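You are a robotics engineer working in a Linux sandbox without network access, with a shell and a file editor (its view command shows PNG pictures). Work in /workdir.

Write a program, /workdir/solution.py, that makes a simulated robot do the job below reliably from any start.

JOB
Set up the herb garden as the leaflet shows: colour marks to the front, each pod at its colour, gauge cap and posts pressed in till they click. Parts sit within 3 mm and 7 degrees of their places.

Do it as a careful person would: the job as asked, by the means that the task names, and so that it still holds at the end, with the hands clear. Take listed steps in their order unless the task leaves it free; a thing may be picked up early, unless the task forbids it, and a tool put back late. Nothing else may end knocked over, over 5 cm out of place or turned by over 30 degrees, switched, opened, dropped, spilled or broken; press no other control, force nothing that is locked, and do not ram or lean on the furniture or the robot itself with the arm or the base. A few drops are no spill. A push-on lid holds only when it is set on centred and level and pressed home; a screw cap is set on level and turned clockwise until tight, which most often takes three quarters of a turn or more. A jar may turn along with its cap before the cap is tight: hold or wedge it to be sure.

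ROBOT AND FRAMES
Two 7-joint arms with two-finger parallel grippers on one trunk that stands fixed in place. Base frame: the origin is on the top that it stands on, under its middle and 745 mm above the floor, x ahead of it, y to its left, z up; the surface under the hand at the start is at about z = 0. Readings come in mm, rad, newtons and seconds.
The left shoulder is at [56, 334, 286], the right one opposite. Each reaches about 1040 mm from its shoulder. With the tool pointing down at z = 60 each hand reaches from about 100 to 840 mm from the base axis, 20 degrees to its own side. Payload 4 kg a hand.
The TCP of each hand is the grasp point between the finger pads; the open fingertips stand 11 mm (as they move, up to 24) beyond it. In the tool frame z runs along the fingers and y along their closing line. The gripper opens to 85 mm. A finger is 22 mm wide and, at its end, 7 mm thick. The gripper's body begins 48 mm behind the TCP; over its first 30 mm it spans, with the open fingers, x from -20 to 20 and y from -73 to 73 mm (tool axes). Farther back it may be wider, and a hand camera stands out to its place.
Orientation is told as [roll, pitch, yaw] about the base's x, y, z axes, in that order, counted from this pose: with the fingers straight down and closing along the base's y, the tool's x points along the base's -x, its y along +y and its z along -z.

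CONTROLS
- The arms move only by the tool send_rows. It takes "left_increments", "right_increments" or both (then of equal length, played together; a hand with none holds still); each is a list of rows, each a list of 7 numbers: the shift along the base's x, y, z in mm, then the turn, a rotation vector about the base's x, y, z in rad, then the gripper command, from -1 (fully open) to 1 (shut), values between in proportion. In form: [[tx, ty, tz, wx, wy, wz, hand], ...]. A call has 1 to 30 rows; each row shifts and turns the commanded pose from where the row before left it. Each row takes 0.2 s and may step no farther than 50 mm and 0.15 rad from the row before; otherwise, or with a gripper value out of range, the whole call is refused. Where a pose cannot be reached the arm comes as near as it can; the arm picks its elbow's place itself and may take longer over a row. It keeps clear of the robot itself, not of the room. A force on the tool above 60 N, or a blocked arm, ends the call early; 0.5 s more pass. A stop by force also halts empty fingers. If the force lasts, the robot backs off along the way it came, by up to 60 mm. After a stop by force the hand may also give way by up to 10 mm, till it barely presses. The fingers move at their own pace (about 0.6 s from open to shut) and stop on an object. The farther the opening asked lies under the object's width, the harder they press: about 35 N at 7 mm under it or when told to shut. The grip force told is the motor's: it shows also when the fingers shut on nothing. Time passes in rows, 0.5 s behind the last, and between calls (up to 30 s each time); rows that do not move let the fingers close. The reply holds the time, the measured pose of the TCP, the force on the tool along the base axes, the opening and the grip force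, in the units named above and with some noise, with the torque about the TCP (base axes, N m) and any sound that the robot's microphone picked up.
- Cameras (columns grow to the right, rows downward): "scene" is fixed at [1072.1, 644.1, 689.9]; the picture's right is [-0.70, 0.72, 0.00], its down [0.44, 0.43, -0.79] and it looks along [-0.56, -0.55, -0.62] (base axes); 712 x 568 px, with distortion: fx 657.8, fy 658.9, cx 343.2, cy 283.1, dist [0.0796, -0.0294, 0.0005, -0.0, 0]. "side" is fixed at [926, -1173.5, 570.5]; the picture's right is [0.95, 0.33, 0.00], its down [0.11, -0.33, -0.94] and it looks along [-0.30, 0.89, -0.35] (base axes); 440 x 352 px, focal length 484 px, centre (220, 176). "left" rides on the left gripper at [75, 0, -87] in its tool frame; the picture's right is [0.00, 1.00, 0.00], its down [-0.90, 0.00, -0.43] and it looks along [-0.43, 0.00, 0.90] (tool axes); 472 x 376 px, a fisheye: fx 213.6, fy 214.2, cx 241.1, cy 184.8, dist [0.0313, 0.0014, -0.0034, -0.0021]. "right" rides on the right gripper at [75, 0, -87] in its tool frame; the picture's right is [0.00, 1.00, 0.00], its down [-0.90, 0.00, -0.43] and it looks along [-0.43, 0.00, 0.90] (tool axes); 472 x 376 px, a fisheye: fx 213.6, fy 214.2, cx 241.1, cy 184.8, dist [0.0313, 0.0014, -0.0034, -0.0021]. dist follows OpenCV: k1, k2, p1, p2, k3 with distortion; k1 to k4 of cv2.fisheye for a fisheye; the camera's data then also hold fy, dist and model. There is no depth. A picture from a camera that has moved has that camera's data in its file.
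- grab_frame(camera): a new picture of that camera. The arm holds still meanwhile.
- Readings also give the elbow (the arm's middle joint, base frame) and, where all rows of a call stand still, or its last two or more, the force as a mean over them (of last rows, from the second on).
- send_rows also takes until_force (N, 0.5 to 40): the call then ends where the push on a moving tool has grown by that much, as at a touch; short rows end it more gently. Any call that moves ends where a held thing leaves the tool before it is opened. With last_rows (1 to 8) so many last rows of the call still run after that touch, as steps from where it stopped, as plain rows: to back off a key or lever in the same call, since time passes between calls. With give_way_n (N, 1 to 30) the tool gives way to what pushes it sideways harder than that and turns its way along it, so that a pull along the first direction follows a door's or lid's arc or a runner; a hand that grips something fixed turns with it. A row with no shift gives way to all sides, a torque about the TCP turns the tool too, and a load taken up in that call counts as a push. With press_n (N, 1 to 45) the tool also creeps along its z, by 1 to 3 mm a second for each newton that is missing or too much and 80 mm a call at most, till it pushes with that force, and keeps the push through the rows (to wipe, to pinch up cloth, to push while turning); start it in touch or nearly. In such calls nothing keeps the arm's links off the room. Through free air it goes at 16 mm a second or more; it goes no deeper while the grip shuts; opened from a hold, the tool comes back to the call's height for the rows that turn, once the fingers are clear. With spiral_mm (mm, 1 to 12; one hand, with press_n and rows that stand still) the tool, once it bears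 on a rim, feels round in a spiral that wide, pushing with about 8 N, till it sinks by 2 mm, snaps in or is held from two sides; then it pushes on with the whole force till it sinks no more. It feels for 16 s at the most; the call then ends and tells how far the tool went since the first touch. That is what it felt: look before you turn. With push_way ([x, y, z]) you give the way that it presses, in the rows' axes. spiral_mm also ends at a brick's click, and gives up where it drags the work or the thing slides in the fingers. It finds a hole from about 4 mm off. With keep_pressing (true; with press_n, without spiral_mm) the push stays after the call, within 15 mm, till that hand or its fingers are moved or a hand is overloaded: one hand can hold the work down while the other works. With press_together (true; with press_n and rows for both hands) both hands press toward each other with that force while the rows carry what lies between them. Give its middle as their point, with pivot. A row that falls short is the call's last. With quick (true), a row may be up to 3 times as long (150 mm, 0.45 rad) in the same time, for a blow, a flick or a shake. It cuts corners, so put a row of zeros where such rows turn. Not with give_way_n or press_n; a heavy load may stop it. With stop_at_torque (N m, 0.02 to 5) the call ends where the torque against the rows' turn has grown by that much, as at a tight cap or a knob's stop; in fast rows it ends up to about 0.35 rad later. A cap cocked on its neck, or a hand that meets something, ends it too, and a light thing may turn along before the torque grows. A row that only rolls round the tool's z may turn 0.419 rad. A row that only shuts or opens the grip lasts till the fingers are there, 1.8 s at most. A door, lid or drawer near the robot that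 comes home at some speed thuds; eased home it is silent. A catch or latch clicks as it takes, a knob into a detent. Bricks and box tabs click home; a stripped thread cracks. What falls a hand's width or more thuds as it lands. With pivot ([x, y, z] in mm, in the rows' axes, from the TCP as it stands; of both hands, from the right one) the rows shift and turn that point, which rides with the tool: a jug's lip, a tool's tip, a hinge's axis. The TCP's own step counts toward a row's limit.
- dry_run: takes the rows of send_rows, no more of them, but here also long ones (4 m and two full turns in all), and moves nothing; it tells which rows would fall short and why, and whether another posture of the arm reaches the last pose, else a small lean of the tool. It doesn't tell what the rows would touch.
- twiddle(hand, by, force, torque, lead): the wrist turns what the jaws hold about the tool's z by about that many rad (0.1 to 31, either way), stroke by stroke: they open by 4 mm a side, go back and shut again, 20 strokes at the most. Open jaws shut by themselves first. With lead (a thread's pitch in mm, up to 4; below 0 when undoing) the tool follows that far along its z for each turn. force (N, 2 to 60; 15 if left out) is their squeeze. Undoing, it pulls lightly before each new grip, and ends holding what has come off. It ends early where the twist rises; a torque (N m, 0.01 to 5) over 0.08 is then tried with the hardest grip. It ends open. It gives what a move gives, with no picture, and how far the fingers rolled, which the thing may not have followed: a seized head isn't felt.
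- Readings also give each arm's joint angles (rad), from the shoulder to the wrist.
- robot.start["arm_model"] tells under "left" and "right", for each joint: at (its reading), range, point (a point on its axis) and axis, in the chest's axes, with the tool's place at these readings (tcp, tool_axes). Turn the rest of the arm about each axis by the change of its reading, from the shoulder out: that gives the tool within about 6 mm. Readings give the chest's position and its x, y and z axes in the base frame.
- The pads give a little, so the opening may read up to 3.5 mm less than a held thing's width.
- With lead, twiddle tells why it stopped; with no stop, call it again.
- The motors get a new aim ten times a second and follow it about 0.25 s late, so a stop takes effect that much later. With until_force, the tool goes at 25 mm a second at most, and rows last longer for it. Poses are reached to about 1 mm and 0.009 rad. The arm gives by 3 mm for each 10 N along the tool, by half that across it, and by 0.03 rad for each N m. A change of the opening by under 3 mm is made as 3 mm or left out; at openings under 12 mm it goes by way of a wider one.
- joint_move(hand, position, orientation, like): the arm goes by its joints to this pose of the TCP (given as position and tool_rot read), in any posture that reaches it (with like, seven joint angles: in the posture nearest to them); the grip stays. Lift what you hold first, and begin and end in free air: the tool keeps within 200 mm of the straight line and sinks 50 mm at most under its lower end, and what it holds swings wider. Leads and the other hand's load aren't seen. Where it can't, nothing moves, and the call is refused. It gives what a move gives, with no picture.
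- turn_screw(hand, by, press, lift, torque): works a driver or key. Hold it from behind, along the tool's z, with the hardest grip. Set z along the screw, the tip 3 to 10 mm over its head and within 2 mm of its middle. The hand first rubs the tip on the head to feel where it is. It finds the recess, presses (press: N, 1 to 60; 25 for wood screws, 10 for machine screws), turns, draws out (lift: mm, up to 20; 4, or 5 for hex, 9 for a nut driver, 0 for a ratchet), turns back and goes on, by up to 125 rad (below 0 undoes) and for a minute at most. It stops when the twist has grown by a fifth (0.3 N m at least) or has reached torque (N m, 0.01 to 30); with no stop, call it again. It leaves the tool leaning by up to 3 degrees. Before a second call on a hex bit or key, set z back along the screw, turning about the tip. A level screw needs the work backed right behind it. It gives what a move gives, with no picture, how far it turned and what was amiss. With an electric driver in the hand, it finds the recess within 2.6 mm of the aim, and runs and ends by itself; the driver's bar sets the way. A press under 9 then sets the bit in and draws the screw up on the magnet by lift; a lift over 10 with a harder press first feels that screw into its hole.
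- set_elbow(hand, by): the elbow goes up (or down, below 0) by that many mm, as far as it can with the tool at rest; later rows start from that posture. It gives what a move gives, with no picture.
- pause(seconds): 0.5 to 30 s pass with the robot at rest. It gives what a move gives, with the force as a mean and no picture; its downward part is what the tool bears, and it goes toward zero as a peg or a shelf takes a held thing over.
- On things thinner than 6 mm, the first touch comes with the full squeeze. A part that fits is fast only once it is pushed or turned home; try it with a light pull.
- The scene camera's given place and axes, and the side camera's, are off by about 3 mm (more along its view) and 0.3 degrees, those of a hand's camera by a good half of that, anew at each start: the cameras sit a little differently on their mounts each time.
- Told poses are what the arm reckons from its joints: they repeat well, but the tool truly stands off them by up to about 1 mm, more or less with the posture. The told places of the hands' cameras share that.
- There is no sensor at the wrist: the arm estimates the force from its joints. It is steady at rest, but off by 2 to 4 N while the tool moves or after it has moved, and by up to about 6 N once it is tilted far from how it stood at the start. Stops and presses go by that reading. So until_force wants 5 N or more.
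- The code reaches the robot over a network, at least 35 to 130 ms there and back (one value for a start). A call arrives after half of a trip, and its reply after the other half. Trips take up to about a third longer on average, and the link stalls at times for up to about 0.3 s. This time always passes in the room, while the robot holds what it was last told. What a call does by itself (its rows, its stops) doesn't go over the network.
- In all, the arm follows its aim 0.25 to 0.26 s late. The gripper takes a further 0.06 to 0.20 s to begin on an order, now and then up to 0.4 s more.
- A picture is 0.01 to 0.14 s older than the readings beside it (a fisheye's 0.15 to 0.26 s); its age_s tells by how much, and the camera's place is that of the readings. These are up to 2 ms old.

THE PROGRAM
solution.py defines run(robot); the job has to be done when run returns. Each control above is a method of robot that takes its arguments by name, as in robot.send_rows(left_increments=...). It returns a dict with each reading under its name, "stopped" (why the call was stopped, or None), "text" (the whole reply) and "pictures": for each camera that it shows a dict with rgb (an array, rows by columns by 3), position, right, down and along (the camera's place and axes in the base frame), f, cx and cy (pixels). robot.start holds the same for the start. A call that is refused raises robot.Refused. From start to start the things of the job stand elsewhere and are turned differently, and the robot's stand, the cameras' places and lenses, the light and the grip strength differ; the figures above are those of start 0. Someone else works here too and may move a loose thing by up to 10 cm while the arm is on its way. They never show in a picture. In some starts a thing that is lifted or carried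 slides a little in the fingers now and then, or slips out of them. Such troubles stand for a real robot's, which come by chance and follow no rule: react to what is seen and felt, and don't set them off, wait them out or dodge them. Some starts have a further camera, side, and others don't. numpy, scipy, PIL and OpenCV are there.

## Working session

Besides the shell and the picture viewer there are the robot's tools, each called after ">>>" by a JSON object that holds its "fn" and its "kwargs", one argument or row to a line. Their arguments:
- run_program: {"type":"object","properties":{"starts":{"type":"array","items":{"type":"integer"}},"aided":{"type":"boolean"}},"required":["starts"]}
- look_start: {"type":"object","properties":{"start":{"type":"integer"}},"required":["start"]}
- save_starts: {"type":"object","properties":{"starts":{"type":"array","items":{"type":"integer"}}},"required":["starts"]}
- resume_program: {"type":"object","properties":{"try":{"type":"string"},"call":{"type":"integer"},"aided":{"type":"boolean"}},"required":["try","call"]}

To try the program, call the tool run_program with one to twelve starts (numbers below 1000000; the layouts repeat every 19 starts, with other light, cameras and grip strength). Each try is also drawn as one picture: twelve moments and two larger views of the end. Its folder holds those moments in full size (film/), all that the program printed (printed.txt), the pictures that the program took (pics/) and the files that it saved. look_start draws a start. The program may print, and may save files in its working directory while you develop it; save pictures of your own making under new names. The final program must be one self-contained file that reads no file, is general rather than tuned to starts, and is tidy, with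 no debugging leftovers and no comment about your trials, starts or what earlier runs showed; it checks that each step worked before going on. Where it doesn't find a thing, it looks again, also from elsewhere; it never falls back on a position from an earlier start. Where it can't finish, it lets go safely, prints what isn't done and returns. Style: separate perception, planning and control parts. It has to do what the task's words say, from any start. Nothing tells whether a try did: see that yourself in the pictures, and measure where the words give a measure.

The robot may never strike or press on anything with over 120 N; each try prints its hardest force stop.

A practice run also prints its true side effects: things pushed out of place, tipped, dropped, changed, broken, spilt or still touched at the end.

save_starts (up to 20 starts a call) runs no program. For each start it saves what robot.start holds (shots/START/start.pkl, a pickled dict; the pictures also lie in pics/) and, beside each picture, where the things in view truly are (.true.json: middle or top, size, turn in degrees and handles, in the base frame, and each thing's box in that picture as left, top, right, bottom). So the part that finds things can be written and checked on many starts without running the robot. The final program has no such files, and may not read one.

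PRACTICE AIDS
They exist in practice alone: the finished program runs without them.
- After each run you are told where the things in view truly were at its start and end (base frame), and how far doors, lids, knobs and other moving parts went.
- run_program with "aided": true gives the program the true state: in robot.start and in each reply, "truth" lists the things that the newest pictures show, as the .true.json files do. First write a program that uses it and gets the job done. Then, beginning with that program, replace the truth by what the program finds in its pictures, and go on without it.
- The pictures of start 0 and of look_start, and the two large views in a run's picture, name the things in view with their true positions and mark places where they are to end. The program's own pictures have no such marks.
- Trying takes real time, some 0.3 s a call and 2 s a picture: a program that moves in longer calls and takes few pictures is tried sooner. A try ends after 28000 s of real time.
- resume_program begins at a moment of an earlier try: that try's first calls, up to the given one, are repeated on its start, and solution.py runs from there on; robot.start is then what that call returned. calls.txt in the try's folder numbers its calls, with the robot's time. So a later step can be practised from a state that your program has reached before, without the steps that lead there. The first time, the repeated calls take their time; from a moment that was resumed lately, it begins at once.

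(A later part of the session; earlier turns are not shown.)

```bash
cd /workdir; sed -n 520,800p solution.py
```

```text
    about the origin of `frame`. With `mount_freedom` the mount of the views'
    common camera is adjusted as well, in the views themselves.
    """
    frame = make_pose(pose[:3, 3]) if frame is None else frame
    axes, pivot = frame[:3, :3], frame[:3, 3]
    spread = np.r_[freedom, 0.12, np.full(6, 1e-9) if mount_freedom is None else mount_freedom]
    total, start, told = np.zeros(13), pose, [view.pose for view in views]
    for reach in reaches:
        rows, gaps, weights = [], [], []
        for view in views:
            outline = Outline(shape, pose, view, others)
            if len(outline.points) == 0:
                continue
            gap, weight = outline.match(reach)
            slope, camera = outline.gradient(), view.pose[:3, :3]
            rows.append(np.c_[slope @ axes, np.cross(outline.points - pivot - axes @ total[:3], slope) @ axes,
                              np.where(outline.tones == 0, 1, outline.tones),
                              -slope @ camera, -np.cross(outline.points - view.eye, slope) @ camera] * spread)
            gaps.append(gap)
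            weights.append(weight)
        if not rows:
            return Fit(pose, 0.0, 0)
        rows, gaps, weights = np.vstack(rows), np.concatenate(gaps), np.concatenate(weights)
        gaps, count = gaps - rows[:, 6] * total[6] / spread[6], len(gaps)
        step = np.zeros(13)
        for tolerance in np.geomspace(reach / 1.5, reach / 4, 6):
            trust = weights ** 2 / (1 + ((gaps - rows @ step) / tolerance) ** 2) ** 2 * 10 / np.sqrt(count)
            step = np.linalg.solve(rows.T @ (rows * trust[:, None]) + np.eye(13),
                                   rows.T @ (trust * gaps) - total / spread)
        agree = (np.abs(gaps - rows @ step) < 0.7) & (weights > 0.15)
        facing = np.abs(unit(rows[:, :2] / spread[:2]) @ circle(1, 0, count=8)[:4, :2].T) ** 4
        support, weakest = agree.mean(), (agree @ facing / (facing.sum(0) + 1)).min()
        total += step * spread
        pose = frame @ make_pose(total[:3], turn(total[3:6])) @ inverse(frame) @ start
        if mount_freedom is not None:
            for view, before in zip(views, told):
                view.pose = before @ make_pose(total[7:10], turn(total[10:]))
    return Fit(pose, support, count, weakest)


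# ---------------------------------------------------------------------------
# Perception: colours, and the search for things
# ---------------------------------------------------------------------------

# log(red / green) and log(blue / green), counted from those of the wooden top
HUES = {"green": (-0.75, -0.35), "red": (0.70, 0.19), "purple": (0.18, 0.80), "yellow": (-0.06, -0.69),
        "orange": (0.40, -0.58), "glossy orange": (0.27, -0.14), "blue": (-0.35, 0.50), "pale": (-0.23, 0.29),
        "grey": (-0.23, 0.29)}
POD_COLOURS = ("green", "purple", "yellow", "red")
WORK_AREA = ((-100.0, 900.0), (-860.0, 860.0))


def ramp(value, low, high):
    return np.clip((value - low) / (high - low), 0, 1)


def wood_colour(view, middle):
    """The colour of the wooden top in this camera, taken round a point on it."""
    spots = lattice(np.arange(-300, 300, 10), np.arange(-300, 300, 10), (0,)) + [*middle[:2], 0]
    pixels = view.project(spots)
    colours = view.at(view.log_colours(), pixels[view.shows(pixels)])
    colours = colours[(colours[:, 1] - colours[:, 2] > 0.45) & (colours[:, 0] > 3.5)]
    return np.median(colours, axis=0) if len(colours) > 20 else np.float32([4.7, 0.29, -0.4])


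def likeness(view, colour):
    """Per pixel, from 0 to 1: how much it looks like the named colour."""
    def compute():
        relative = view.log_colours() - view.wood
        light, hue = relative[..., 0], relative[..., 1:]
        if colour == "dark":
            return ramp(light, -0.7, -1.2) * ramp(hue[..., 1], 0.55, 0.4)
        if colour == "wood":
            return ramp(np.linalg.norm(hue, axis=2), 0.25, 0.15) * ramp(light, -1.0, -0.7)
        aim = np.array(HUES[colour])
        share = hue @ aim / (aim @ aim)
        aside = np.linalg.norm(hue - share[..., None] * aim, axis=2)
        if colour == "pale":
            return ramp(share, 0.35, 0.65) * ramp(share, 1.55, 1.3) * ramp(aside, 0.2, 0.1) * ramp(light, -0.6, -0.2)
        if colour == "blue":
            return ramp(share, 0.7, 0.85) * ramp(aside, 0.2, 0.1) * ramp(light, -1.6, -1.1)
        if colour == "grey":
            return ramp(share, 0.15, 0.4) * ramp(share, 1.6, 1.3) * ramp(aside, 0.2, 0.1) * ramp(light, -1.4, -1.0)
        if colour == "glossy orange":
            return ramp(share, 0.4, 0.7) * ramp(aside, 0.2, 0.1) * ramp(light, -0.45, -0.25)
        plain = ramp(share, 0.3, 0.65) * ramp(aside, 0.3, 0.15) * ramp(light, -1.5, -1.0)
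        return np.maximum(plain, likeness(view, "glossy orange")) if colour == "orange" else plain
    return view.cached(colour, lambda: compute().astype(np.float32))


def seen_colour(views, colour, points):
    """How far the views that show the points agree that they have the colour; NaN if none shows them."""
    total, seen = np.zeros(points.shape[:-1]), np.zeros(points.shape[:-1])
    least = np.ones(points.shape[:-1])
    for view in views:
        pixels = view.project(points)
        shown, value = view.shows(pixels), view.at(likeness(view, colour), pixels)
        total += value * shown
        seen += shown
        least = np.where(shown, np.minimum(least, value), least)
    return np.where(seen > 0, (total / np.maximum(seen, 1) + least) / 2, np.nan)


def colour_share(views, colour, points, others):
    """How much the points have the colour, over the views in which the other bodies leave them free; NaN if none do."""
    values = []
    for view in views:
        pixels = view.project(points)
        shown = view.shows(pixels)
        for other in others:
            shown[shown] = ~other.hides(points[shown], view.eye)
        values += list(view.at(likeness(view, colour), pixels[shown]))
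    return np.mean(values) if values else np.nan


def slab(length, width, z, x=0.0, y=0.0):
    return lattice(np.linspace(-length, length, int(length / 8) + 2) / 2 + x,
                   np.linspace(-width, width, int(width / 8) + 2) / 2 + y, (z,))


def rim(length, width, z):
    points = slab(length, width, z)
    return points[(np.abs(points[:, 0]) > length / 2 - 1) | (np.abs(points[:, 1]) > width / 2 - 1)]


def disc(radius, z):
    return np.vstack([circle(radius, z, count=10), circle(radius / 2, z, count=5)])


def leaflet_pattern():
    rows = [(z, z * np.tan(LEAFLET_LEAN)) for z in (15, 90, 165, 240)]
    pattern = [("pale", 0.25, slab(410, 0, z, 0, y)) for z, y in rows]
    pattern += [("pale", -0.15, lattice((-245, -230, 230, 245), (y,), (z,))) for z, y in rows]
    return pattern + [("pale", -0.4, slab(410, 0, 0, 0, -16)), ("pale", -0.3, slab(410, 0, 290, 0, 151))]


def pod_pattern(colour):
    return [(colour, 1, disc(10, 54)), (colour, -1, circle(24, 54, count=12))]


# A pattern lists level sets of points of a standing thing that should (weight
# above 0) or should not (below 0) have a colour.
TANK_PATTERN = [("pale", 0.6, rim(316, 100, 70)), ("pale", 0.4, slab(316, 100, 30)), ("pale", -0.8, rim(354, 136, 70))]
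DECK_PATTERN = ([("pale", 0.6, slab(250, 16, 8, 0, 34)), ("pale", -0.3, rim(285, 121, 8)),
                 ("pale", -0.4, np.vstack([disc(10, 8) + [x, 0, 0] for x in HOLE_XS]))]
                + [(colour, 0.6, np.vstack([slab(24, 6, 8, x, MARK_Y) for x in HOLE_XS])) for colour in POD_COLOURS])
LAMP_PATTERN = [("pale", 1, slab(310, 32, 20)), ("pale", -0.9, rim(350, 76, 20))]
FLOAT_PATTERN = [("orange", 0.5, disc(5, 90)), ("orange", 0.5, disc(5, 77)), ("orange", -1, circle(17, 90, count=12))]
CAP_PATTERN = [("orange", 1, disc(11, 45)), ("orange", -1, circle(26, 45, count=12))]
BASKET_PATTERN = [("dark", 0.6, disc(16, 43)), ("dark", 0.4, disc(10, 12)), ("dark", -0.7, circle(30, 43, count=12))]
DOME_PATTERN = [("pale", 0.6, disc(16, 32)), ("pale", 0.4, disc(16, 12)), ("pale", -0.7, circle(33, 28, count=12))]
POST_PATTERN = [("grey", 0.14, disc(4, z)) for z in (70, 100, 130, 160)] + [("blue", 0.44, circle(16, 0, count=12))]
BASKET_RIM_IN_DOME = circle(19.5, 13, count=16)


def fallen_pattern(shape, bands, lean):
    """The pattern of a round part that rests at a lean. `bands` are its colours, each between two heights."""
    rest, steps, pattern = shape.resting(lean), np.arange(-108, 109, 6), []
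    for colour, low, high in bands:
        heights = np.linspace(low, high, int(high - low) // 9 + 1)
        inside = transform(rest, np.vstack([disc(shape.width / 4, z) for z in heights]))
        inside[:, 2] = inside[:, 2].mean()
        level = lattice(steps, steps, inside[:1, 2])
        outside = level[np.abs(shape.distance(transform(inverse(rest), level)) - 12) < 3]
        pattern += [(colour, 1 / len(bands), inside), (colour, -0.7 / len(bands), outside)]
    return pattern


def pattern_score(views, pattern, pose):
    scores = [seen_colour(views, colour, transform(pose, points)) for colour, _, points in pattern]
    return sum(weight * np.nansum(score) / max(np.isfinite(score).sum(), 1)
               for (_, weight, _), score in zip(pattern, scores))


def scan(views, pattern, floor, area=WORK_AREA, turning=False, count=6, cell=4.0):
    """The poses, standing at the height `floor`, where the pattern suits the pictures best."""
    xs, ys = np.arange(*area[0], cell), np.arange(*area[1], cell)
    layers = []
    for colour, _, points in pattern:
        spots = lattice(xs, ys, (floor + points[0, 2],)).reshape(len(xs), len(ys), 3)
        layers.append(np.nan_to_num(seen_colour(views, colour, spots)).astype(np.float32))
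    half = int(max(np.hypot(*points[:, :2].T).max() for _, _, points in pattern) / cell) + 1
    best, best_yaw = np.full(layers[0].shape, -np.inf), np.zeros(layers[0].shape)
    for yaw in np.radians(np.arange(0, 360, 4)) if turning else [0.0]:
        score = 0
        for layer, (_, weight, points) in zip(layers, pattern):
            kernel = np.zeros((2 * half + 1,) * 2, np.float32)
            index = np.rint(points @ turn(UP * yaw).T / cell).astype(int) + half
            np.add.at(kernel, (index[:, 0], index[:, 1]), weight / len(points))
            score = score + cv2.filter2D(layer, -1, kernel, borderType=cv2.BORDER_CONSTANT)
        best_yaw[score > best] = yaw
        best = np.maximum(best, score)
    best = best + 1e-3 * ndimage.gaussian_filter(best, 2)
    peaks = np.argwhere((best == ndimage.maximum_filter(best, int(36 / cell) | 1)) & (best > 0.1))
    peaks = peaks[np.argsort(-best[tuple(peaks.T)])[:count]]
    return [(best[i, j], level_pose(xs[i], ys[j], floor, best_yaw[i, j])) for i, j in peaks]


def slide_to_edges(shape, pose, views, span, step, others=()):
    """Tries level shifts within `span`; gives the edge score on which the views agree best, and its pose."""
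    steps = np.arange(-span, span + step / 2, step)
    offsets, scores = lattice(steps, steps, (0,)), []
    for view in views:
        per_mm = view.focal[0] / np.linalg.norm(view.eye - pose[:3, 3])
        outline = Outline(shape, pose, view, others, spacing=max(2.0, shape.radius * per_mm / 14))
        if outline.share > 0.3:
            scores.append(outline.score(offsets, 0.6 if step * per_mm < 2 else 1.3) / len(outline.points))
    if not scores:
        return np.nan, pose
    score = (2 * np.mean(scores, 0) + np.min(scores, 0)) / 3
    best = np.argmax(score - 1e-5 * np.linalg.norm(offsets, axis=1))
    return score[best], shifted(pose, offsets[best])


def edge_scan(shape, pose, views, area, others, count, tile=40.0):
    """Like `scan`, for a thing that shows by its outline more than by its colour."""
    results = [slide_to_edges(shape, shifted(pose, [x, y, 0]), views, tile / 2 + 1, 3, others)
               for x, y in lattice(*(np.arange(low + tile / 2, high, tile) for low, high in area))]
    return [pose for _, pose in best_of(results, count)]


def best_of(results, count):
    return sorted((result for result in results if result[0] > 0.1), key=lambda result: -result[0])[:count]


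def colour_spots(views, colour, area, top, count=3, cell=5.0):
    """The points, up to the height `top`, where the views agree best that they show the colour."""
    axes = [np.arange(*span, cell) for span in (*area, (0, top))]
    points = lattice(*axes)
    score = np.nan_to_num(seen_colour(views, colour, points)).reshape([len(axis) for axis in axes])
    score = ndimage.gaussian_filter(score, 1.2)
    peaks = np.flatnonzero((score == ndimage.maximum_filter(score, 9)) & (score > 0.05))
    return points[peaks[np.argsort(-score.flat[peaks])[:count]]]


def scan_for_fallen_deck(views, area, others):
    """Poses of a deck that lies face up at any height and slope, found from two of its marks."""
    spots, results = np.vstack([colour_spots(views, colour, area, 130) for colour in POD_COLOURS]), []
    for (first, last), (first_x, last_x) in product(permutations(spots, 2), combinations(HOLE_XS, 2)):
        if abs(np.linalg.norm(last - first) - (last_x - first_x)) < 12:
            along = unit(last - first)
            across = unit(np.cross(UP, along))
            line = make_pose((first + last) / 2, np.c_[along, across, np.cross(along, across)])
            for roll in np.linspace(-1.5, 1.5, 21):
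                pose = line @ turned([roll, 0, 0]) @ level_pose(-(first_x + last_x) / 2, -MARK_Y, -DECK_THICKNESS)
                if DECK.floor(pose) > -15:
                    results.append((pattern_score(views, DECK_PATTERN, pose), pose))
    results = [slide_to_edges(DECK, shifted(pose, UP * rise), views, 6, 2, others)
               for _, pose in best_of(results, 40) for rise in (-4, 4)]
    return [pose for _, pose in best_of(results, 4)]


def scan_for_fallen(shape, bands, views, masked, area, others, floor=TRAY_FLOOR / 2):
    """Poses of a round part that lies on its side or stands on its head."""
    poses = []
    for lean, headings in ((shape.lying, np.arange(0, 2 * np.pi, np.pi / 12)), (np.pi, [0.0])):
        for colour, place in scan(masked, fallen_pattern(shape, bands, lean), floor, area, lean < np.pi, 3):
            results = [slide_to_edges(shape, place @ turned(UP * heading) @ shape.resting(lean), views, 12, 2, others)
                       for heading in headings if colour > 0.3]
            poses += [pose for _, pose in best_of(results, 3)]
    return poses


# ---------------------------------------------------------------------------
# Perception: what is where
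# ---------------------------------------------------------------------------

@dataclass
class Kind:
    """A sort of part: its looks from above and from the side, the heights it may stand at, and how many there are."""
    shape: Shape
    pattern: list
    bands: tuple = ()
    floors: tuple = (TRAY_FLOOR,)
    count: int = 1


KINDS = {"deck": Kind(DECK, DECK_PATTERN, floors=(12.0, 2.0)),
         "lamp": Kind(LAMP, LAMP_PATTERN, floors=(18.0, 4.0)),
         **{colour + " pod": Kind(POD, pod_pattern(colour), ((colour, 47, 47),)) for colour in POD_COLOURS},
         "basket": Kind(BASKET, BASKET_PATTERN, (("dark", 6, 38),), count=4),
```

```bash
cd /workdir; cat src/50_scene.py
```

```text
# ---------------------------------------------------------------------------
# Perception: what is where
# ---------------------------------------------------------------------------

@dataclass
class Kind:
    """A sort of part: its looks from above and from the side, the heights it may stand at, and how many there are."""
    shape: Shape
    pattern: list
    bands: tuple = ()
    floors: tuple = (TRAY_FLOOR,)
    count: int = 1


KINDS = {"deck": Kind(DECK, DECK_PATTERN, floors=(12.0, 2.0)),
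         "lamp": Kind(LAMP, LAMP_PATTERN, floors=(18.0, 4.0)),
         **{colour + " pod": Kind(POD, pod_pattern(colour), ((colour, 47, 47),)) for colour in POD_COLOURS},
         "basket": Kind(BASKET, BASKET_PATTERN, (("dark", 6, 38),), count=4),
         "dome": Kind(DOME, DOME_PATTERN, (("grey", 8, 34),), count=4),
         "cap": Kind(CAP, CAP_PATTERN, (("grey", 6, 32), ("orange", 43, 43))),
         "float": Kind(FLOAT, FLOAT_PATTERN, (("grey", 6, 62), ("orange", 76, 88))),
         "post": Kind(POST, POST_PATTERN, (("grey", 26, 160),), count=2)}
MIN_COLOUR, MIN_EDGES, MIN_BELIEF = 0.4, 0.2, 0.14
PLAIN_EDGES = 0.44      # an outline as clear as this makes up for a doubtful colour
FALLEN_EDGES = 0.31     # a fallen part may lie any way round, so that chance gives it better scores
FALLEN_ODDS = 0.85      # of two accounts of a part, the one in which it stands is preferred
MOUNT_FREEDOM = (2.0, 2.0, 2.0, 0.004, 0.004, 0.004)
FIXED_MOUNT_FREEDOM = (3.0, 3.0, 5.0, 0.005, 0.005, 0.005)


@dataclass
class Sighting:
    pose: np.ndarray
    colour: float
    edges: float

    @property
    def belief(self):
        both = self.colour * self.edges
        plausible = self.edges > (MIN_EDGES if self.colour > MIN_COLOUR else PLAIN_EDGES)
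        return both if plausible and both > MIN_BELIEF else 0.0


def around(point, span):
    return tuple((centre - span, centre + span) for centre in point[:2])


def leaning_in_sleeve(edges, pose, views, others):
    """For a post with this edge score and upright pose: both anew if the views plainly show it leaning."""
    middle = make_pose(transform(pose, POST.middle))
    trials = [slide_to_edges(POST, middle @ turned(tilt) @ inverse(middle) @ pose, views, 12, 2, others)
              for tilt in circle(0.09, 0, count=10)]
    for _, trial in best_of(trials, 1):
        trial = fit_shape(POST, trial, views, (2, 2, 0.4, 0.02, 0.02, 1e-6), others, middle, (3, 2, 1.5)).pose
        score = slide_to_edges(POST, trial, views, 1, 1, others)[0]
        if score > 1.2 * edges:
            return score, trial
    return edges, pose


class Scene:
    """The tank, the leaflet, the parts that are installed, and the loose parts as far as they are found."""

    def __init__(self):
        self.tank = self.leaflet = None
        self.loose, self.installed = [], []
        self.vanished = []      # posts are tall and hard to see: their places are kept clear till they are found again

    def bodies(self, *but):
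        return [body for body in [self.tank, self.leaflet, *self.installed, *self.loose] if body and body not in but]

    def missing(self):
        names = [body.name for body in self.loose + self.installed]
        return [name for name, kind in KINDS.items() if names.count(name) < kind.count]

    def install(self, part):
        self.loose.remove(part)
        self.installed.append(part)
        if part.shape is DECK:
            self.tank.shape = GARDEN

    def find_leaflet(self, views):
        """Finds the leaflet, which stands tall beside the work: the pale board with the most outline to show."""
        results = []
        for colour, foot in scan(views, leaflet_pattern(), 0, turning=True, count=6, cell=6.0):
            boards = [foot @ turned([np.pi / 2 - LEAFLET_LEAN, 0, 0]) @ level_pose(x, 152, 0) for x in (0, -56, 56)]
            for edges, board in best_of([slide_to_edges(LEAFLET, board, views, 28, 4) for board in boards], 2):
                fit = fit_shape(LEAFLET, board, views, (8, 8, 1, 0.005, 0.005, 0.05), reaches=(10, 6, 4, 3, 2))
                results.append((colour * edges * fit.support * fit.count / 100, fit.pose))
        for _, board in best_of(results, 1):
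            self.leaflet = Body("leaflet", LEAFLET, board)
        return self.leaflet is not None

    def find_tank(self, views, area=WORK_AREA):
        """Finds the tank; of its two ways round it keeps the one nearer to that known so far."""
        results = []
        for colour, pose in scan(views, TANK_PATTERN, 0, area, turning=True, count=3):
            if self.tank and pose[:3, 0] @ self.tank.pose[:3, 0] < 0:
                pose = pose @ level_pose(0, 0, 0, np.pi)
            pose = slide_to_edges(TANK, pose, views, 12, 3)[1]
            fit = fit_shape(TANK, pose, views, (6, 6, 0.5, 0.002, 0.002, 0.04), reaches=(8, 5, 3, 2, 1.5))
            results.append((colour * fit.support * min(fit.count / 700, 1), fit.pose))
        for _, pose in best_of(results, 1):
            self.tank = self.tank or Body("tank", TANK, pose)
            self.tank.pose = pose
            return True
        return False

    def calibrate(self, views):
        """Fits the tank and the mount of one hand's camera to pictures taken with the hand turned several ways."""
        fit = fit_shape(self.tank.shape, self.tank.pose, views, (6, 6, 0.3, 0.002, 0.002, 0.02), self.installed,
                        reaches=(6, 4, 3, 2, 1.5, 1.5), mount_freedom=MOUNT_FREEDOM)
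        if fit.support < 0.5:
            return None
        self.tank.pose = fit.pose
        return inverse(views[0].told) @ views[0].pose

    def calibrate_fixed(self, view):
        """The mount of a fixed camera that makes it see the tank where the hands see it."""
        before = view.pose
        fit = fit_shape(self.tank.shape, self.tank.pose, [view], np.full(6, 1e-6), self.installed,
                        reaches=(6, 4, 3, 2, 1.5), mount_freedom=FIXED_MOUNT_FREEDOM)
        if fit.support < 0.4 or fit.count < 60:
            view.pose = before
        return inverse(view.told) @ view.pose

    def find_front(self, views):
        """Turns the tank's frame so that the wall with the green stripe is its front.

        Gives the evidence of the front wall and of the back wall: above 0 for a stripe, below for none, 0 if unseen.
        """
        stripes = []
        for side in (-1, 1):
            wall = transform(self.tank.pose, lattice(np.arange(-80, 81, 4), (56 * side,), np.arange(20, 51, 1.5)))
            normal, seen = self.tank.pose[:3, 1] * side, []
            for view in views:
                sight, pixels = view.eye - wall.mean(0), view.project(wall)
                shown = view.shows(pixels)
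                for body in self.bodies(self.tank):
                    shown[shown] = ~body.hides(wall[shown], view.eye)
                per_mm = view.focal[0] * (sight @ normal) / (sight @ sight)
                if unit(sight) @ normal > 0.2 and shown.mean() > 0.5 and per_mm > 0.2:
                    red = view.at(view.log_colours(), pixels[shown])[:, 1]
                    seen.append(np.median(red) - np.percentile(red, 6))
            stripes.append(max(seen, default=np.nan))
        evidence = np.nan_to_num(np.array(stripes) - 0.06)
        if evidence[1] > evidence[0]:
            self.tank.pose = self.tank.pose @ level_pose(0, 0, 0, np.pi)
        return evidence.max(), evidence.min()

    def guess_deck(self, views):
        """Where distant views seem to show the deck: a list of one point or none."""
        masked = [view.without(self.bodies()) for view in views]
        return [pose[:3, 3] for _, pose in scan(masked, DECK_PATTERN, 12, turning=True, count=1)]

    def guess_kit(self, views):
        """The same for the middle of the pods."""
        masked = [view.without(self.bodies()) for view in views]
        pods = np.array([pose[:3, 3] for colour in POD_COLOURS
                         for _, pose in scan(masked, pod_pattern(colour), TRAY_FLOOR, count=1)])
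        groups = [pods[np.linalg.norm(pods - pod, axis=1) < 230] for pod in pods]
        return [group.mean(0) for group in sorted(groups, key=len)[-1:]]

    def search(self, views, area, anyhow=False):
        """Adds the missing parts that the views show within the area; with `anyhow`, fallen ones too."""
        for name in self.missing():
            kind, others = KINDS[name], self.bodies()
            masked = [view.without([body for body in others if not body.shape.round]) for view in views]
            if kind.shape is POST:
                poses = edge_scan(POST, level_pose(0, 0, TRAY_FLOOR), views, area, others, 12)
            else:
                poses = [pose for floor in kind.floors for colour, pose in
                         scan(masked, kind.pattern, floor, area, not kind.shape.round, 2 * kind.count + 2)
                         if colour > MIN_COLOUR]
            found = [self.examine(kind, pose, views, masked, others) for pose in poses]
            if anyhow and kind.shape is DECK:
                poses = scan_for_fallen_deck(views, area, others)
                found += [self.examine(kind, pose, views, views, others) for pose in poses]
            if anyhow and kind.shape.round:
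                bare = [view.without(others) for view in views]
                poses = scan_for_fallen(kind.shape, kind.bands, views, bare, area, others)
                found += [self.examine(kind, pose, views, masked, others) for pose in poses]
            self.accept(name, found, views)

    def search_garden(self, views):
        """Adds the missing small parts that stand or lie on top of the garden."""
        for name in [name for name in self.missing() if KINDS[name].shape.round]:
            kind, others, area = KINDS[name], self.bodies(), around(self.tank.middle, 170)
            masked = [view.without([body for body in others if body.shape.round]) for view in views]
            poses = [pose for colour, pose in scan(masked, kind.pattern, TANK_HEIGHT, area) if colour > MIN_COLOUR]
            poses += scan_for_fallen(kind.shape, kind.bands, views, masked, area, others, TANK_HEIGHT)
            self.accept(name, [self.examine(kind, pose, views, masked, others) for pose in poses
                               if self.tank.distance(transform(pose, kind.shape.middle) * [1, 1, 0]) < 1], views)

    def accept(self, name, sightings, views):
        for sighting in sorted(sightings, key=lambda sighting: -sighting.belief):
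            body = Body(name, KINDS[name].shape, sighting.pose)
            wanted = sighting.belief > 0 and name in self.missing()
            if wanted and not self.collides(body) and self.close_views(body, views):
                self.loose.append(body)
        self.vanished = [body for body in self.vanished if body.name in self.missing()]

    def forget(self, part):
        self.loose.remove(part)
        self.vanished += [part] * (part.shape is POST)

    def close_views(self, part, views):
        """The views that show most of the part from near by, if there are two or more."""
        showing = [view for view in views if np.linalg.norm(view.eye - part.middle) < 2.2 * view.focal[0]
                   and Outline(part.shape, part.pose, view, self.bodies(part)).share > 0.6]
        return showing if len(showing) >= 2 else []

    @staticmethod
    def examine(kind, pose, views, masked, others):
        """Fits a kind of part near a pose; tells how far the views bear it out."""
        shape, pattern, lean = kind.shape, kind.pattern, 0.0
        freedom, reaches, frame = (5, 5, 6, 0.05, 0.05, 0.04), (6, 4, 3, 2, 1.5), None
        if shape.round:
            foot = circle(shape.width / 2 + 12, 0, *transform(pose, shape.middle)[:2])
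            on_wood = np.nansum(seen_colour(views, "wood", foot)) > 0.6 * len(foot)
            floor = shape.floor(pose) if shape.floor(pose) > RAISED else 0 if on_wood else TRAY_FLOOR
            lean, place = shape.nearest_rest(pose, floor)
            pose, freedom, reaches = place @ shape.resting(lean), (3, 3, 0.4, 0.01, 0.01, 1e-6), (3, 2, 1.5)
        pose = slide_to_edges(shape, pose, views, 12, 2, others)[1]
        if lean == shape.lying:
            freedom, reaches = (3, 3, 2.5, 0.03, 0.03, 0.15), (4, 3, 2, 1.5)
            frame = make_pose(transform(pose, shape.middle))
        pose = fit_shape(shape, pose, views, freedom, others, frame, reaches).pose
        edges = slide_to_edges(shape, pose, views, 1, 1, others)[0]
        if shape is POST and not lean:
            edges, pose = leaning_in_sleeve(edges, pose, views, others)
        if not lean:
            return Sighting(pose, pattern_score(masked, pattern, pose), edges)
        place = shape.nearest_rest(pose, place[2, 3])[1]
        colour = pattern_score(masked, fallen_pattern(shape, kind.bands, lean), place)
        return Sighting(pose, FALLEN_ODDS * colour * (edges > FALLEN_EDGES), edges)

    def collides(self, body):
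        """Whether the body would be inside another; the deck may reach into the open tank."""
        core = transform(body.pose, (body.shape.vertices[::6] + body.shape.middle) / 2)
        return any(min(other.distance(core).min(), other.distance(body.middle)) < 0 for other in self.bodies(body)
                   if not (body.shape is DECK and other is self.tank))

    def free_places(self, views, part, count=6):
        """Places on the bare top, near the tank but not beyond it, with room to set a part down."""
        middle = self.tank.pose[:3, 3] * [1, 1, 0]
        spots = middle + lattice(np.arange(-240, 241, 30), np.arange(-240, 241, 30), (0,))
        room = np.min([body.distance(spots + UP * 20) for body in self.bodies(part)], axis=0)
        bare = np.nan_to_num(seen_colour(views, "wood", spots[:, None] + disc(36, 0))).mean(1) > 0.75
        usable = bare & (room > 45) & (np.linalg.norm(spots, axis=1) < np.linalg.norm(middle) + 70)
        merit = np.minimum(room, 90) - 0.1 * np.linalg.norm(spots - part.middle, axis=1)
        chosen = []
        for spot in spots[usable][np.argsort(-merit[usable])]:
            if all(np.linalg.norm(spot - other) > 70 for other in chosen):
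                chosen.append(spot)
        return [make_pose(spot) for spot in chosen[:count]]

    def mark_colours(self, deck, views):
        """The colours of the deck's marks, in the order of its holes."""
        seen = np.array([[np.nanmean(seen_colour(views, colour, transform(deck.pose, slab(24, 6, 8, x, MARK_Y))))
                          for colour in POD_COLOURS] for x in HOLE_XS])
        order = max(permutations(range(4)), key=lambda order: np.nan_to_num(seen[range(4), order]).sum())
        return [POD_COLOURS[index] for index in order]

    def refine(self, part, views):
        """Fits a loose part to close views; tells whether it is still about where it was."""
        kind, others = KINDS[part.name], self.bodies(part)
        sighting = self.examine(kind, part.pose, views, views, others)
        unmoved_post = part.shape is POST and np.linalg.norm((sighting.pose - part.pose)[:3, 3]) < 3
        there = sighting.belief > 0 or sighting.edges > (MIN_EDGES if unmoved_post else PLAIN_EDGES)
        if there:
            part.pose = sighting.pose
        return there

    def confirm(self, views):
        """Fits the loose parts that the views show well, and forgets those that are no longer there."""
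        for part in [part for part in self.loose if part.parent is None]:
            showing = self.close_views(part, views)
            if showing and not self.refine(part, showing):
                self.forget(part)

    def track_garden(self, views, x=0.0):
        """Fits the tank, with the deck if that is in, to views of the place `x` along it; tells whether it is there."""
        shape, pose = self.tank.shape, levelled(self.tank.pose, 0)
        others = [body for body in self.bodies(self.tank) if body not in self.installed or body.shape is not DECK]
        pushed = slide_to_edges(shape, pose, views, 16, 2, others)[1]
        pushed = fit_shape(shape, pushed, views, (4, 4, 0.3, 0.001, 0.001, 0.04), others, reaches=(8, 6, 4, 3)).pose
        fits = [fit_shape(shape, start, views, (2, 2, 0.5, 0.002, 0.002, 0.01), others,
                          start @ level_pose(x, 0, TANK_HEIGHT), reaches=(5, 3, 2, 1.5, 1.5))
                for start in (pose, levelled(pushed, 0))]
        fit = fits[int(fits[1].support > fits[0].support + 0.03)]
        if fit.support < 0.45 or fit.weakest < 0.35:
            return False
        self.tank.pose = fit.pose
        return True

    @staticmethod
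    def track_held(part, views, tool):
        """Fits a part in the jaws to the hand's view and to others.

        It has stayed, sunk straight down, or slid and turned between the pads; the simpler account is preferred.
        """
        shape, across = DOME_SHELL if part.shape is DOME else part.shape, unit(np.cross(tool[:3, 1], UP))
        pads = make_pose(transform(tool, UP * 14), np.c_[across, tool[:3, 1], np.cross(across, tool[:3, 1])])

        def fitted(pose, seen_in, sideways, downward, tilt):
            freedom = (sideways, 1.0, downward, 0.003, tilt, 1e-6 if shape.round else 0.02)
            return fit_shape(shape, pose, seen_in, freedom, (), pads, (2.5, 1.5, 1.5))

        def judged(pose, oddness):
            fits = [fitted(pose, views[:1], 0.4, 0.5, 0.006)]
            fits += [fit_shape(shape, fits[0].pose, [view], (1, 1, 1, 1e-6, 1e-6, 1e-6), reaches=(1.5, 1.5))
                     for view in views[1:]]
            supports = [(fit.support + fit.weakest) / 2 for fit in fits if fit.count > 12]
            return np.mean(supports or [0]) - oddness, fits[0].pose

        sways, sinks = ((0, -0.05, 0.05), np.arange(-21, 28, 1.5)) if shape is POST else ((0,), np.arange(-9, 19))
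        accounts = [judged(part.pose, 0)]
        accounts += [judged(fitted(shifted(part.pose, -UP * drop), views, 0.2, 2, 0.004).pose, 0.12)
                     for drop in (-5, *np.arange(3, sinks[-1] + 1, 3))]
        slides, trials = lattice(np.arange(-9, 10), (0,), sinks) @ tool[:3, :3].T, []
        for tilt in lattice(sways, np.linspace(-1, 1, 15) * min(0.3, 28 / shape.radius), (0,)):
            pose = pads @ turned(tilt) @ inverse(pads) @ accounts[0][1]
            outlines = [Outline(shape, pose, view, spacing=2) for view in views]
            scores = np.mean([outline.score(slides, 0.6) / max(len(outline.points), 20) for outline in outlines], 0)
            scores -= 0.002 * np.linalg.norm(slides, axis=1) + 0.2 * np.linalg.norm(tilt)
            trials.append((scores.max(), shifted(pose, slides[np.argmax(scores)])))
        accounts += [judged(fitted(pose, views, 1.5, 1.5, 0.015).pose, 0.22)
                     for _, pose in sorted(trials, key=lambda trial: -trial[0])[:4]]
        score, pose = max(accounts, key=lambda account: account[0])
        if score > 0.2:
            part.pose = pose
        return score

    def seated(self, part, views):
        """Whether the views show a part at its place in the garden, by its outline and by its colour."""
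        others = [body for body in self.bodies(part) if body.shape is not DECK
                  and (body.shape is GARDEN or part.distance(body.middle + UP * body.shape.height * 0.45) > 0)]
        top = transform(part.pose, UP * part.shape.height)
        freedom = (0.4, 0.4, 3, 0.02, 0.02, 1e-6 if part.shape.round else 0.003)
        others = [] if part.shape is DECK else others
        pose = fit_shape(part.shape, part.pose, views, freedom, others, make_pose(top), reaches=(5, 3, 2, 1.5)).pose
        edges = [slide_to_edges(part.shape, pose, [view], 1, 1, others)[0] for view in views]
        edges = (min if part.shape is LAMP else np.mean)([score for score in edges if np.isfinite(score)] or [0])
        if edges < MIN_EDGES or lean_of(pose) > 0.06 or abs(transform(pose, UP * part.shape.height) - top)[2] > 6:
            return False
        if part.shape is DOME:
            return colour_share(views, "dark", transform(part.pose, BASKET_RIM_IN_DOME), others) < 0.04
        if any(part.shape is shape for shape in (POD, CAP, FLOAT, BASKET)):
            colour, _, points = KINDS[part.name].pattern[0]
            return colour_share(views, colour, transform(part.pose, points), others) > 0.65
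        return True

    def uncovered(self, part):
        """Whether no small part has been put in or over this one."""
        return not any(other.shape.round and np.linalg.norm((other.middle - part.middle)[:2]) < 10
                       for other in self.installed[self.installed.index(part) + 1:])
```

```bash
cd /workdir; sed -n 1,330p src/80_job.py
```

```text
# ---------------------------------------------------------------------------
# The job
# ---------------------------------------------------------------------------

@dataclass
class Seat:
    """A part's place in the tank's frame."""
    name: str
    x: float
    z: float
    entry: float            # from this far above its place the part may meet what it goes into
    play: float             # it is aimed to within this
    slack: float            # it is in when it stops no farther than this above its place
    clicks: bool = False
    part: Body = None       # once one has been set there
    done: bool = False      # once that has been pressed home or seen there
    doubt: str = None


def leaflet_steps(colours):
    return ([Seat("deck", 0, LEDGE_HEIGHT, 8, 0.5, 2), Seat("float", 0, 6, 80, 0.7, 5),
             Seat("cap", 0, 70, 30, 0.5, 5, True)]
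            + [Seat("basket", x, 38, 32, 1.0, 4) for x in HOLE_XS]
            + [Seat(colour + " pod", x, 41, 43, 1.0, 4) for x, colour in zip(HOLE_XS, colours)]
            + [Seat("dome", x, 70, 24, 0.6, 6) for x in HOLE_XS]
            + [Seat("post", x, 51.5, 19, 0.5, 6, True) for x in POST_XS] + [Seat("lamp", 0, 215, 12, 0.5, 3)])


ATTEMPTS = 6
MISHAPS = (Setback, LookupError, ValueError, cv2.error)     # the last three come of pictures that show too little
SURVEY_HEIGHT = 370.0
HOVER = 20.0            # a part is brought this far over what it may meet
LIFT = 55.0             # and is taken straight up by this much, well clear of its sleeve in the tray
FOUR_LOOKS = ((30, -70), (30, 70), (-130, 110), (-130, -110))
TWO_LOOKS = ((20, -60), (-20, 60))
UNSEEN = Body("unseen", Shape([Box(900, 1700, 0, 185)], round=False), level_pose(550, 0, 0))


class Job:
    def __init__(self, robot):
        self.link = Link(robot)
        self.arms = {name: Arm(self.link, name) for name in ("left", "right")}
        self.linkages = {name: arm.linkage for name, arm in self.arms.items()}
        self.cameras = Cameras(self.link, self.arms)
        self.scene = Scene()
        self.calibrated = set()
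        self.searching = True   # then unknown things may stand anywhere
        self.held = None
        self.rest = None        # where the held part can be put down
        self.tried_grasps = []  # since the last part went in
        self.suspect = None     # where something was last found amiss
        self.seats = []
        self.thuds_explained = self.snaps_explained = 0

    # -- moving

    def obstacles(self, *but):
        return self.scene.bodies(self.held, *but) + self.scene.vanished + [UNSEEN] * self.searching

    def carries(self, arm):
        return self.held is not None and self.held.parent is arm

    def balls(self, arm):
        if self.carries(arm):
            return with_load(hand_balls(arm.opening), self.held.shape, self.held.local)
        return np.vstack([hand_balls(opening) for opening in {round(arm.opening), round(arm.asked)}])

    def go(self, arm, goals):
        """Takes the hand to the first of the goals that it has a clear way to, and gives that goal."""
        arm.resync()
        for goal in goals[:6]:
            route = plan_route(arm.linkage, arm.pose, goal, self.balls(arm), self.obstacles(), arm.twist)
            if route is None:
                continue
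            self.make_room(arm, route)
            if arm.can_follow(route):
                arm.travel(route)
                return goal
        raise NoWay(f"the {arm.name} arm has no clear way")

    def make_room(self, arm, route):
        idle = next(other for other in self.arms.values() if other is not arm)
        poses = np.array(arm.way(route, 80, 0.5))
        busy = np.concatenate([ball_centres(poses, self.balls(arm)[::5]), arm.linkage.links(poses)[:, 6:]], 1)
        self.park(idle, busy.reshape(-1, 3))

    def park(self, arm, busy):
        parking = plan_parking(arm.linkage, arm.pose, busy, self.obstacles())
        if parking is not None and np.linalg.norm((parking - arm.pose)[:3, 3]) > 10:
            route = plan_route(arm.linkage, arm.pose, parking, self.balls(arm), self.obstacles(), arm.twist)
            arm.travel(route or [parking])

    def withdraw(self, arm, least=0.0):
        """Raises the hand straight up till it is clear, even if it opens fully."""
        balls = np.vstack([self.balls(arm), hand_balls(FULL_OPENING)])
        arm.resync()
        rise = plan_withdrawal(arm.linkage, arm.pose, least, balls, self.scene.bodies(self.held))
        if rise > 0:
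            arm.shift(UP * rise)

    def unwind(self, arm):
        goal = plan_unwinding(arm.linkage, arm.pose)
        arm.shift(UP * max(goal[2, 3] - arm.pose[2, 3], 0), 30)
        self.make_room(arm, [goal])
        if arm.pose[2, 3] > goal[2, 3] - 90:
            arm.unwind(goal)

    def free_arms(self):
        """Takes both hands clear, and gives a wound-up arm an easy posture if its hand is empty."""
        for arm in self.arms.values():
            self.withdraw(arm)
        for arm in self.arms.values():
            if arm.wound_up() and not self.carries(arm):
                with suppress(Setback):
                    self.unwind(arm)

    # -- looking

    def nearest_arm(self, point):
        return min(self.arms.values(), key=lambda arm: np.linalg.norm((arm.linkage.shoulder - point)[:2]))

    def look_at(self, arm, target, height=SURVEY_HEIGHT, twist=None):
        eye = self.cameras.in_tool[arm.name][:3, 3]
        if not self.carries(arm):
            arm.asked = FULL_OPENING
        self.go(arm, plan_vantages(arm.linkage, arm.pose, eye, target, height, self.obstacles(), twist))
        return self.cameras.take(arm.name)

    def calibrate(self, arm):
        target = self.scene.tank.pose[:3, 3]
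        twists = np.array([-1.7, 0.0, 1.7]) * (1 if arm.twist < 0 else -1)
        views = [self.look_at(arm, target, 310, twist) for twist in twists]
        mount = self.scene.calibrate(views)
        if mount is None:
            raise Setback("the tank is not where it was")
        self.cameras.mounts[arm.name] = mount
        self.calibrated.add(arm.name)
        return views

    def look_round(self, spot, offsets, height=SURVEY_HEIGHT):
        """Views of a spot from a fixed camera, and from those of the offsets that the nearest hand can get to."""
        arm, views = self.nearest_arm(spot), []
        if arm.name not in self.calibrated:
            self.calibrate(arm)
        ahead = unit((spot - arm.linkage.shoulder) * [1, 1, 0])
        for along, across in offsets:
            with suppress(NoWay):
                view = self.look_at(arm, spot + along * ahead + across * np.cross(UP, ahead), height, 0.0)
                views.append(view)
        return views + [self.cameras.take(name) for name in self.cameras.fixed[:1]]

    def survey(self, spot, offsets=FOUR_LOOKS):
        """Looks at a spot from several sides, checks the parts known there and adds the missing ones."""
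        views = self.look_round(spot * [1, 1, 0], offsets)
        if len(views) > 2:
            self.scene.confirm(views)
            self.scene.search(views, around(spot, 270), anyhow=bool(self.seats))
        return views

    def sweep(self):
        """Surveys all round the tank till no part is missing."""
        middle = self.scene.tank.pose[:3, 3]
        spots = [spot for spot in middle + lattice((-130, 130), (-520, -260, 0, 260, 520), (0,))
                 if 300 < np.linalg.norm((spot - self.nearest_arm(spot).linkage.shoulder)[:2]) < 780]
        known = np.array([body.middle for body in self.scene.bodies(self.scene.leaflet)])
        for spot in sorted(spots, key=lambda spot: np.linalg.norm(known - spot, axis=1).min()):
            if self.scene.missing():
                self.survey(spot)

    def without_arms(self, views):
        """The views without the feet of the arms, which from afar look like the garden's pale parts."""
        feet = [Body("arm", ARM_FOOT, level_pose(*linkage.shoulder[:2], 0)) for linkage in self.linkages.values()]
        return [view.without(feet) for view in views]

    def discover(self):
        """Finds the leaflet and the tank wherever they are: in the first pictures or else from further places."""
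        scene, cameras = self.scene, self.cameras
        views, cameras.first_views, scene.tank = self.without_arms(cameras.first_views), [], None
        if not (scene.find_leaflet(views) and scene.find_tank(views)):
            for spot in lattice((480,), (0, -300, 300), (0,)):
                with suppress(NoWay):
                    close = self.look_at(self.nearest_arm(spot), spot)
                    views += self.without_arms([close, cameras.take(cameras.fixed[0])])
            scene.find_leaflet(views)
            if not scene.find_tank(views):
                raise Setback("the tank is not to be seen")
        return views

    def follow_tank(self):
        """Makes sure of the tank's place, at or near where it was."""
        scene, cameras = self.scene, self.cameras
        middle = scene.tank.pose[:3, 3]
        arm = self.nearest_arm(middle)
        if self.carries(arm):
            arm = next(other for other in self.arms.values() if other is not arm)
        views = [self.look_at(arm, middle), cameras.take(cameras.fixed[0])]
        if scene.track_garden(views):
            return
        if not (scene.find_tank(views, around(middle, 320)) and scene.track_garden(views)):
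            raise Setback("the tank is not to be seen")

    def prepare(self):
        """Finds the tank, its front, the kit and the order of the colours."""
        scene, cameras = self.scene, self.cameras
        earlier = self.discover()
        self.free_arms()
        views = self.calibrate(self.nearest_arm(scene.tank.middle))
        for name in cameras.fixed:
            views.append(cameras.take(name))
            cameras.mounts[name] = scene.calibrate_fixed(views[-1])
        distant = self.without_arms(views)
        scene.find_leaflet(earlier + distant)
        for spot in scene.guess_deck(distant):
            views += self.survey(spot, TWO_LOOKS)
        for spot in scene.guess_kit(distant):
            views += self.survey(spot)
        self.sweep()
        if "post" in scene.missing():
            raise Setback("a post is not to be seen")
        for spot in transform(scene.tank.pose, lattice((0,), (-210, 210), (0,))):
            if scene.find_front(views)[0] < 0.02:
                views.append(self.look_at(self.nearest_arm(spot), spot, 280))
        front, back = scene.find_front(views)
        if front - back < 0.03:
            raise Setback("the tank's front is not to be seen")
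        decks = [body for body in scene.loose if body.shape is DECK]
        if not decks:
            raise Setback("the deck is not to be seen")
        colours = scene.mark_colours(decks[0], views)
        self.seats, self.searching = leaflet_steps(colours), False

    # -- taking and setting down

    def goal(self, seat):
        return self.scene.tank.pose @ level_pose(seat.x, 0, seat.z)

    def choose(self, transfers, entry):
        """The best of the transfers that has a clear route, or None; grasps like those that failed come late."""
        def cost(transfer):
            grasp = transfer.part.pose @ transfer.grip
            failures = sum(alike(grasp, failed, 20, 0.5) for failed in self.tried_grasps)
            return transfer.cost + 2 * failures + 0.5 * (transfer.hand not in self.calibrated)

        for transfer in sorted(transfers, key=cost)[:30]:
            part = transfer.part
            balls = with_load(hand_balls(part.shape.width), part.shape, inverse(transfer.grip))
            hover = shifted(transfer.goal @ transfer.grip, UP * (entry + 8))
            if plan_route(self.linkages[transfer.hand], part.pose @ transfer.grip, hover, balls, self.obstacles(part)):
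                return transfer
        return None

    def fetch(self, seat):
        """Takes up a part for the seat; one that has fallen over is first stood up, if it has to be."""
        parts = [part for part in self.scene.loose if part.name == seat.name]
        for stopovers_left in (3, 2, 1, 0):
            transfers = [transfer for part in parts for transfer in
                         plan_transfers(self.linkages, part, self.goal(seat), seat.entry, self.obstacles(part))]
            transfer = self.choose([transfer for transfer in transfers if not transfer.awkward], seat.entry)
            if transfer or not stopovers_left or not any(self.turn_up(part) for part in parts if part.fallen):
                break
        transfer = transfer or self.choose(transfers, seat.entry)
        if transfer is None:
            raise Setback(f"there is no way to bring a {seat.name}" if parts else f"no {seat.name} is to be seen")
        self.pick(transfer)

    def turn_up(self, part):
        """Sets a fallen part down a step nearer to standing; tells whether there was a way."""
        views = self.look_round((part.middle + self.scene.tank.middle) / 2, TWO_LOOKS)
        places = self.scene.free_places(views[:-1], part)
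        if part.shape.floor(part.pose) < RAISED:
            places.append(level_pose(*part.middle[:2], TRAY_FLOOR / 2))
        transfer = self.choose(plan_stopovers(self.linkages, part, places, self.obstacles(part)), 17)
        if transfer:
            self.pick(transfer)
            self.rest = transfer.goal
            self.put_down()
        return transfer is not None

    def sight(self, arm, part, views):
        """Adds the hand's picture to the views and fits the part to them."""
        views.append(self.cameras.take(arm.name))
        if not self.scene.refine(part, views):
            self.scene.forget(part)
            raise Setback(f"the {part.name} is not where it was")

    def approach(self, arm, part, grip):
        """Looks at the part closely and brings the open fingers over it; gives the pose in which to grasp it."""
        views, arm.asked = [], FULL_OPENING
        if lean_of(part.pose) < 0.3:
            eye = self.cameras.in_tool[arm.name][:3, 3]
            self.go(arm, plan_overlooks(arm.linkage, part.pose @ grip, eye, part, self.obstacles()))
        else:
            views = self.look_round(part.middle, TWO_LOOKS, 200)[:-1]
            self.look_at(arm, part.middle, 170)
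        self.sight(arm, part, views)
        rise = UP * (grip_depth(part.pose @ grip, part) + 18)
        arm.asked = min(part.shape.width + APPROACH_ROOM, FULL_OPENING)
        self.go(arm, [shifted(part.pose @ grip, rise)])
        self.sight(arm, part, views)
        upright = part.shape.round and lean_of(part.pose) < 0.04
        grasp = (levelled(part.pose, part.pose[2, 3]) if upright else part.pose) @ grip
        arm.settle(shifted(grasp, rise), [[0, 0, 0]], 1.5, 1)
        return grasp

    def pick(self, transfer):
        arm, part, shape = self.arms[transfer.hand], transfer.part, transfer.part.shape
        if arm.name not in self.calibrated:
            self.calibrate(arm)
        self.suspect = part.middle
        self.tried_grasps.append(part.pose @ transfer.grip)
        grasp = self.approach(arm, part, transfer.grip)
        if arm.lower(arm.pose[2, 3] - grasp[2, 3]) and arm.pose[2, 3] > grasp[2, 3] + 2:
            raise Setback(f"the fingers met something beside the {part.name}")
        arm.settle(grasp, [[0, 0, 0]], 1.8, 1)
        arm.set_opening(shape.width - shape.squeeze)
        if not arm.grips(shape.width):
            arm.set_opening(shape.width + APPROACH_ROOM)
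            raise Setback(f"the fingers missed the {part.name}")
        self.held, self.rest = part, part.pose
        part.attach(arm)
        part.local = between_jaws(shape, part.local, inverse(transfer.grip))
        arm.shift(UP * LIFT, 9)
        self.check_hold()

    def check_hold(self):
        if not self.held.parent.grips(self.held.shape.width):
            raise Setback(f"the {self.held.name} slipped out of the fingers")

    def release(self):
        part, arm, self.held = self.held, self.held.parent, None
```

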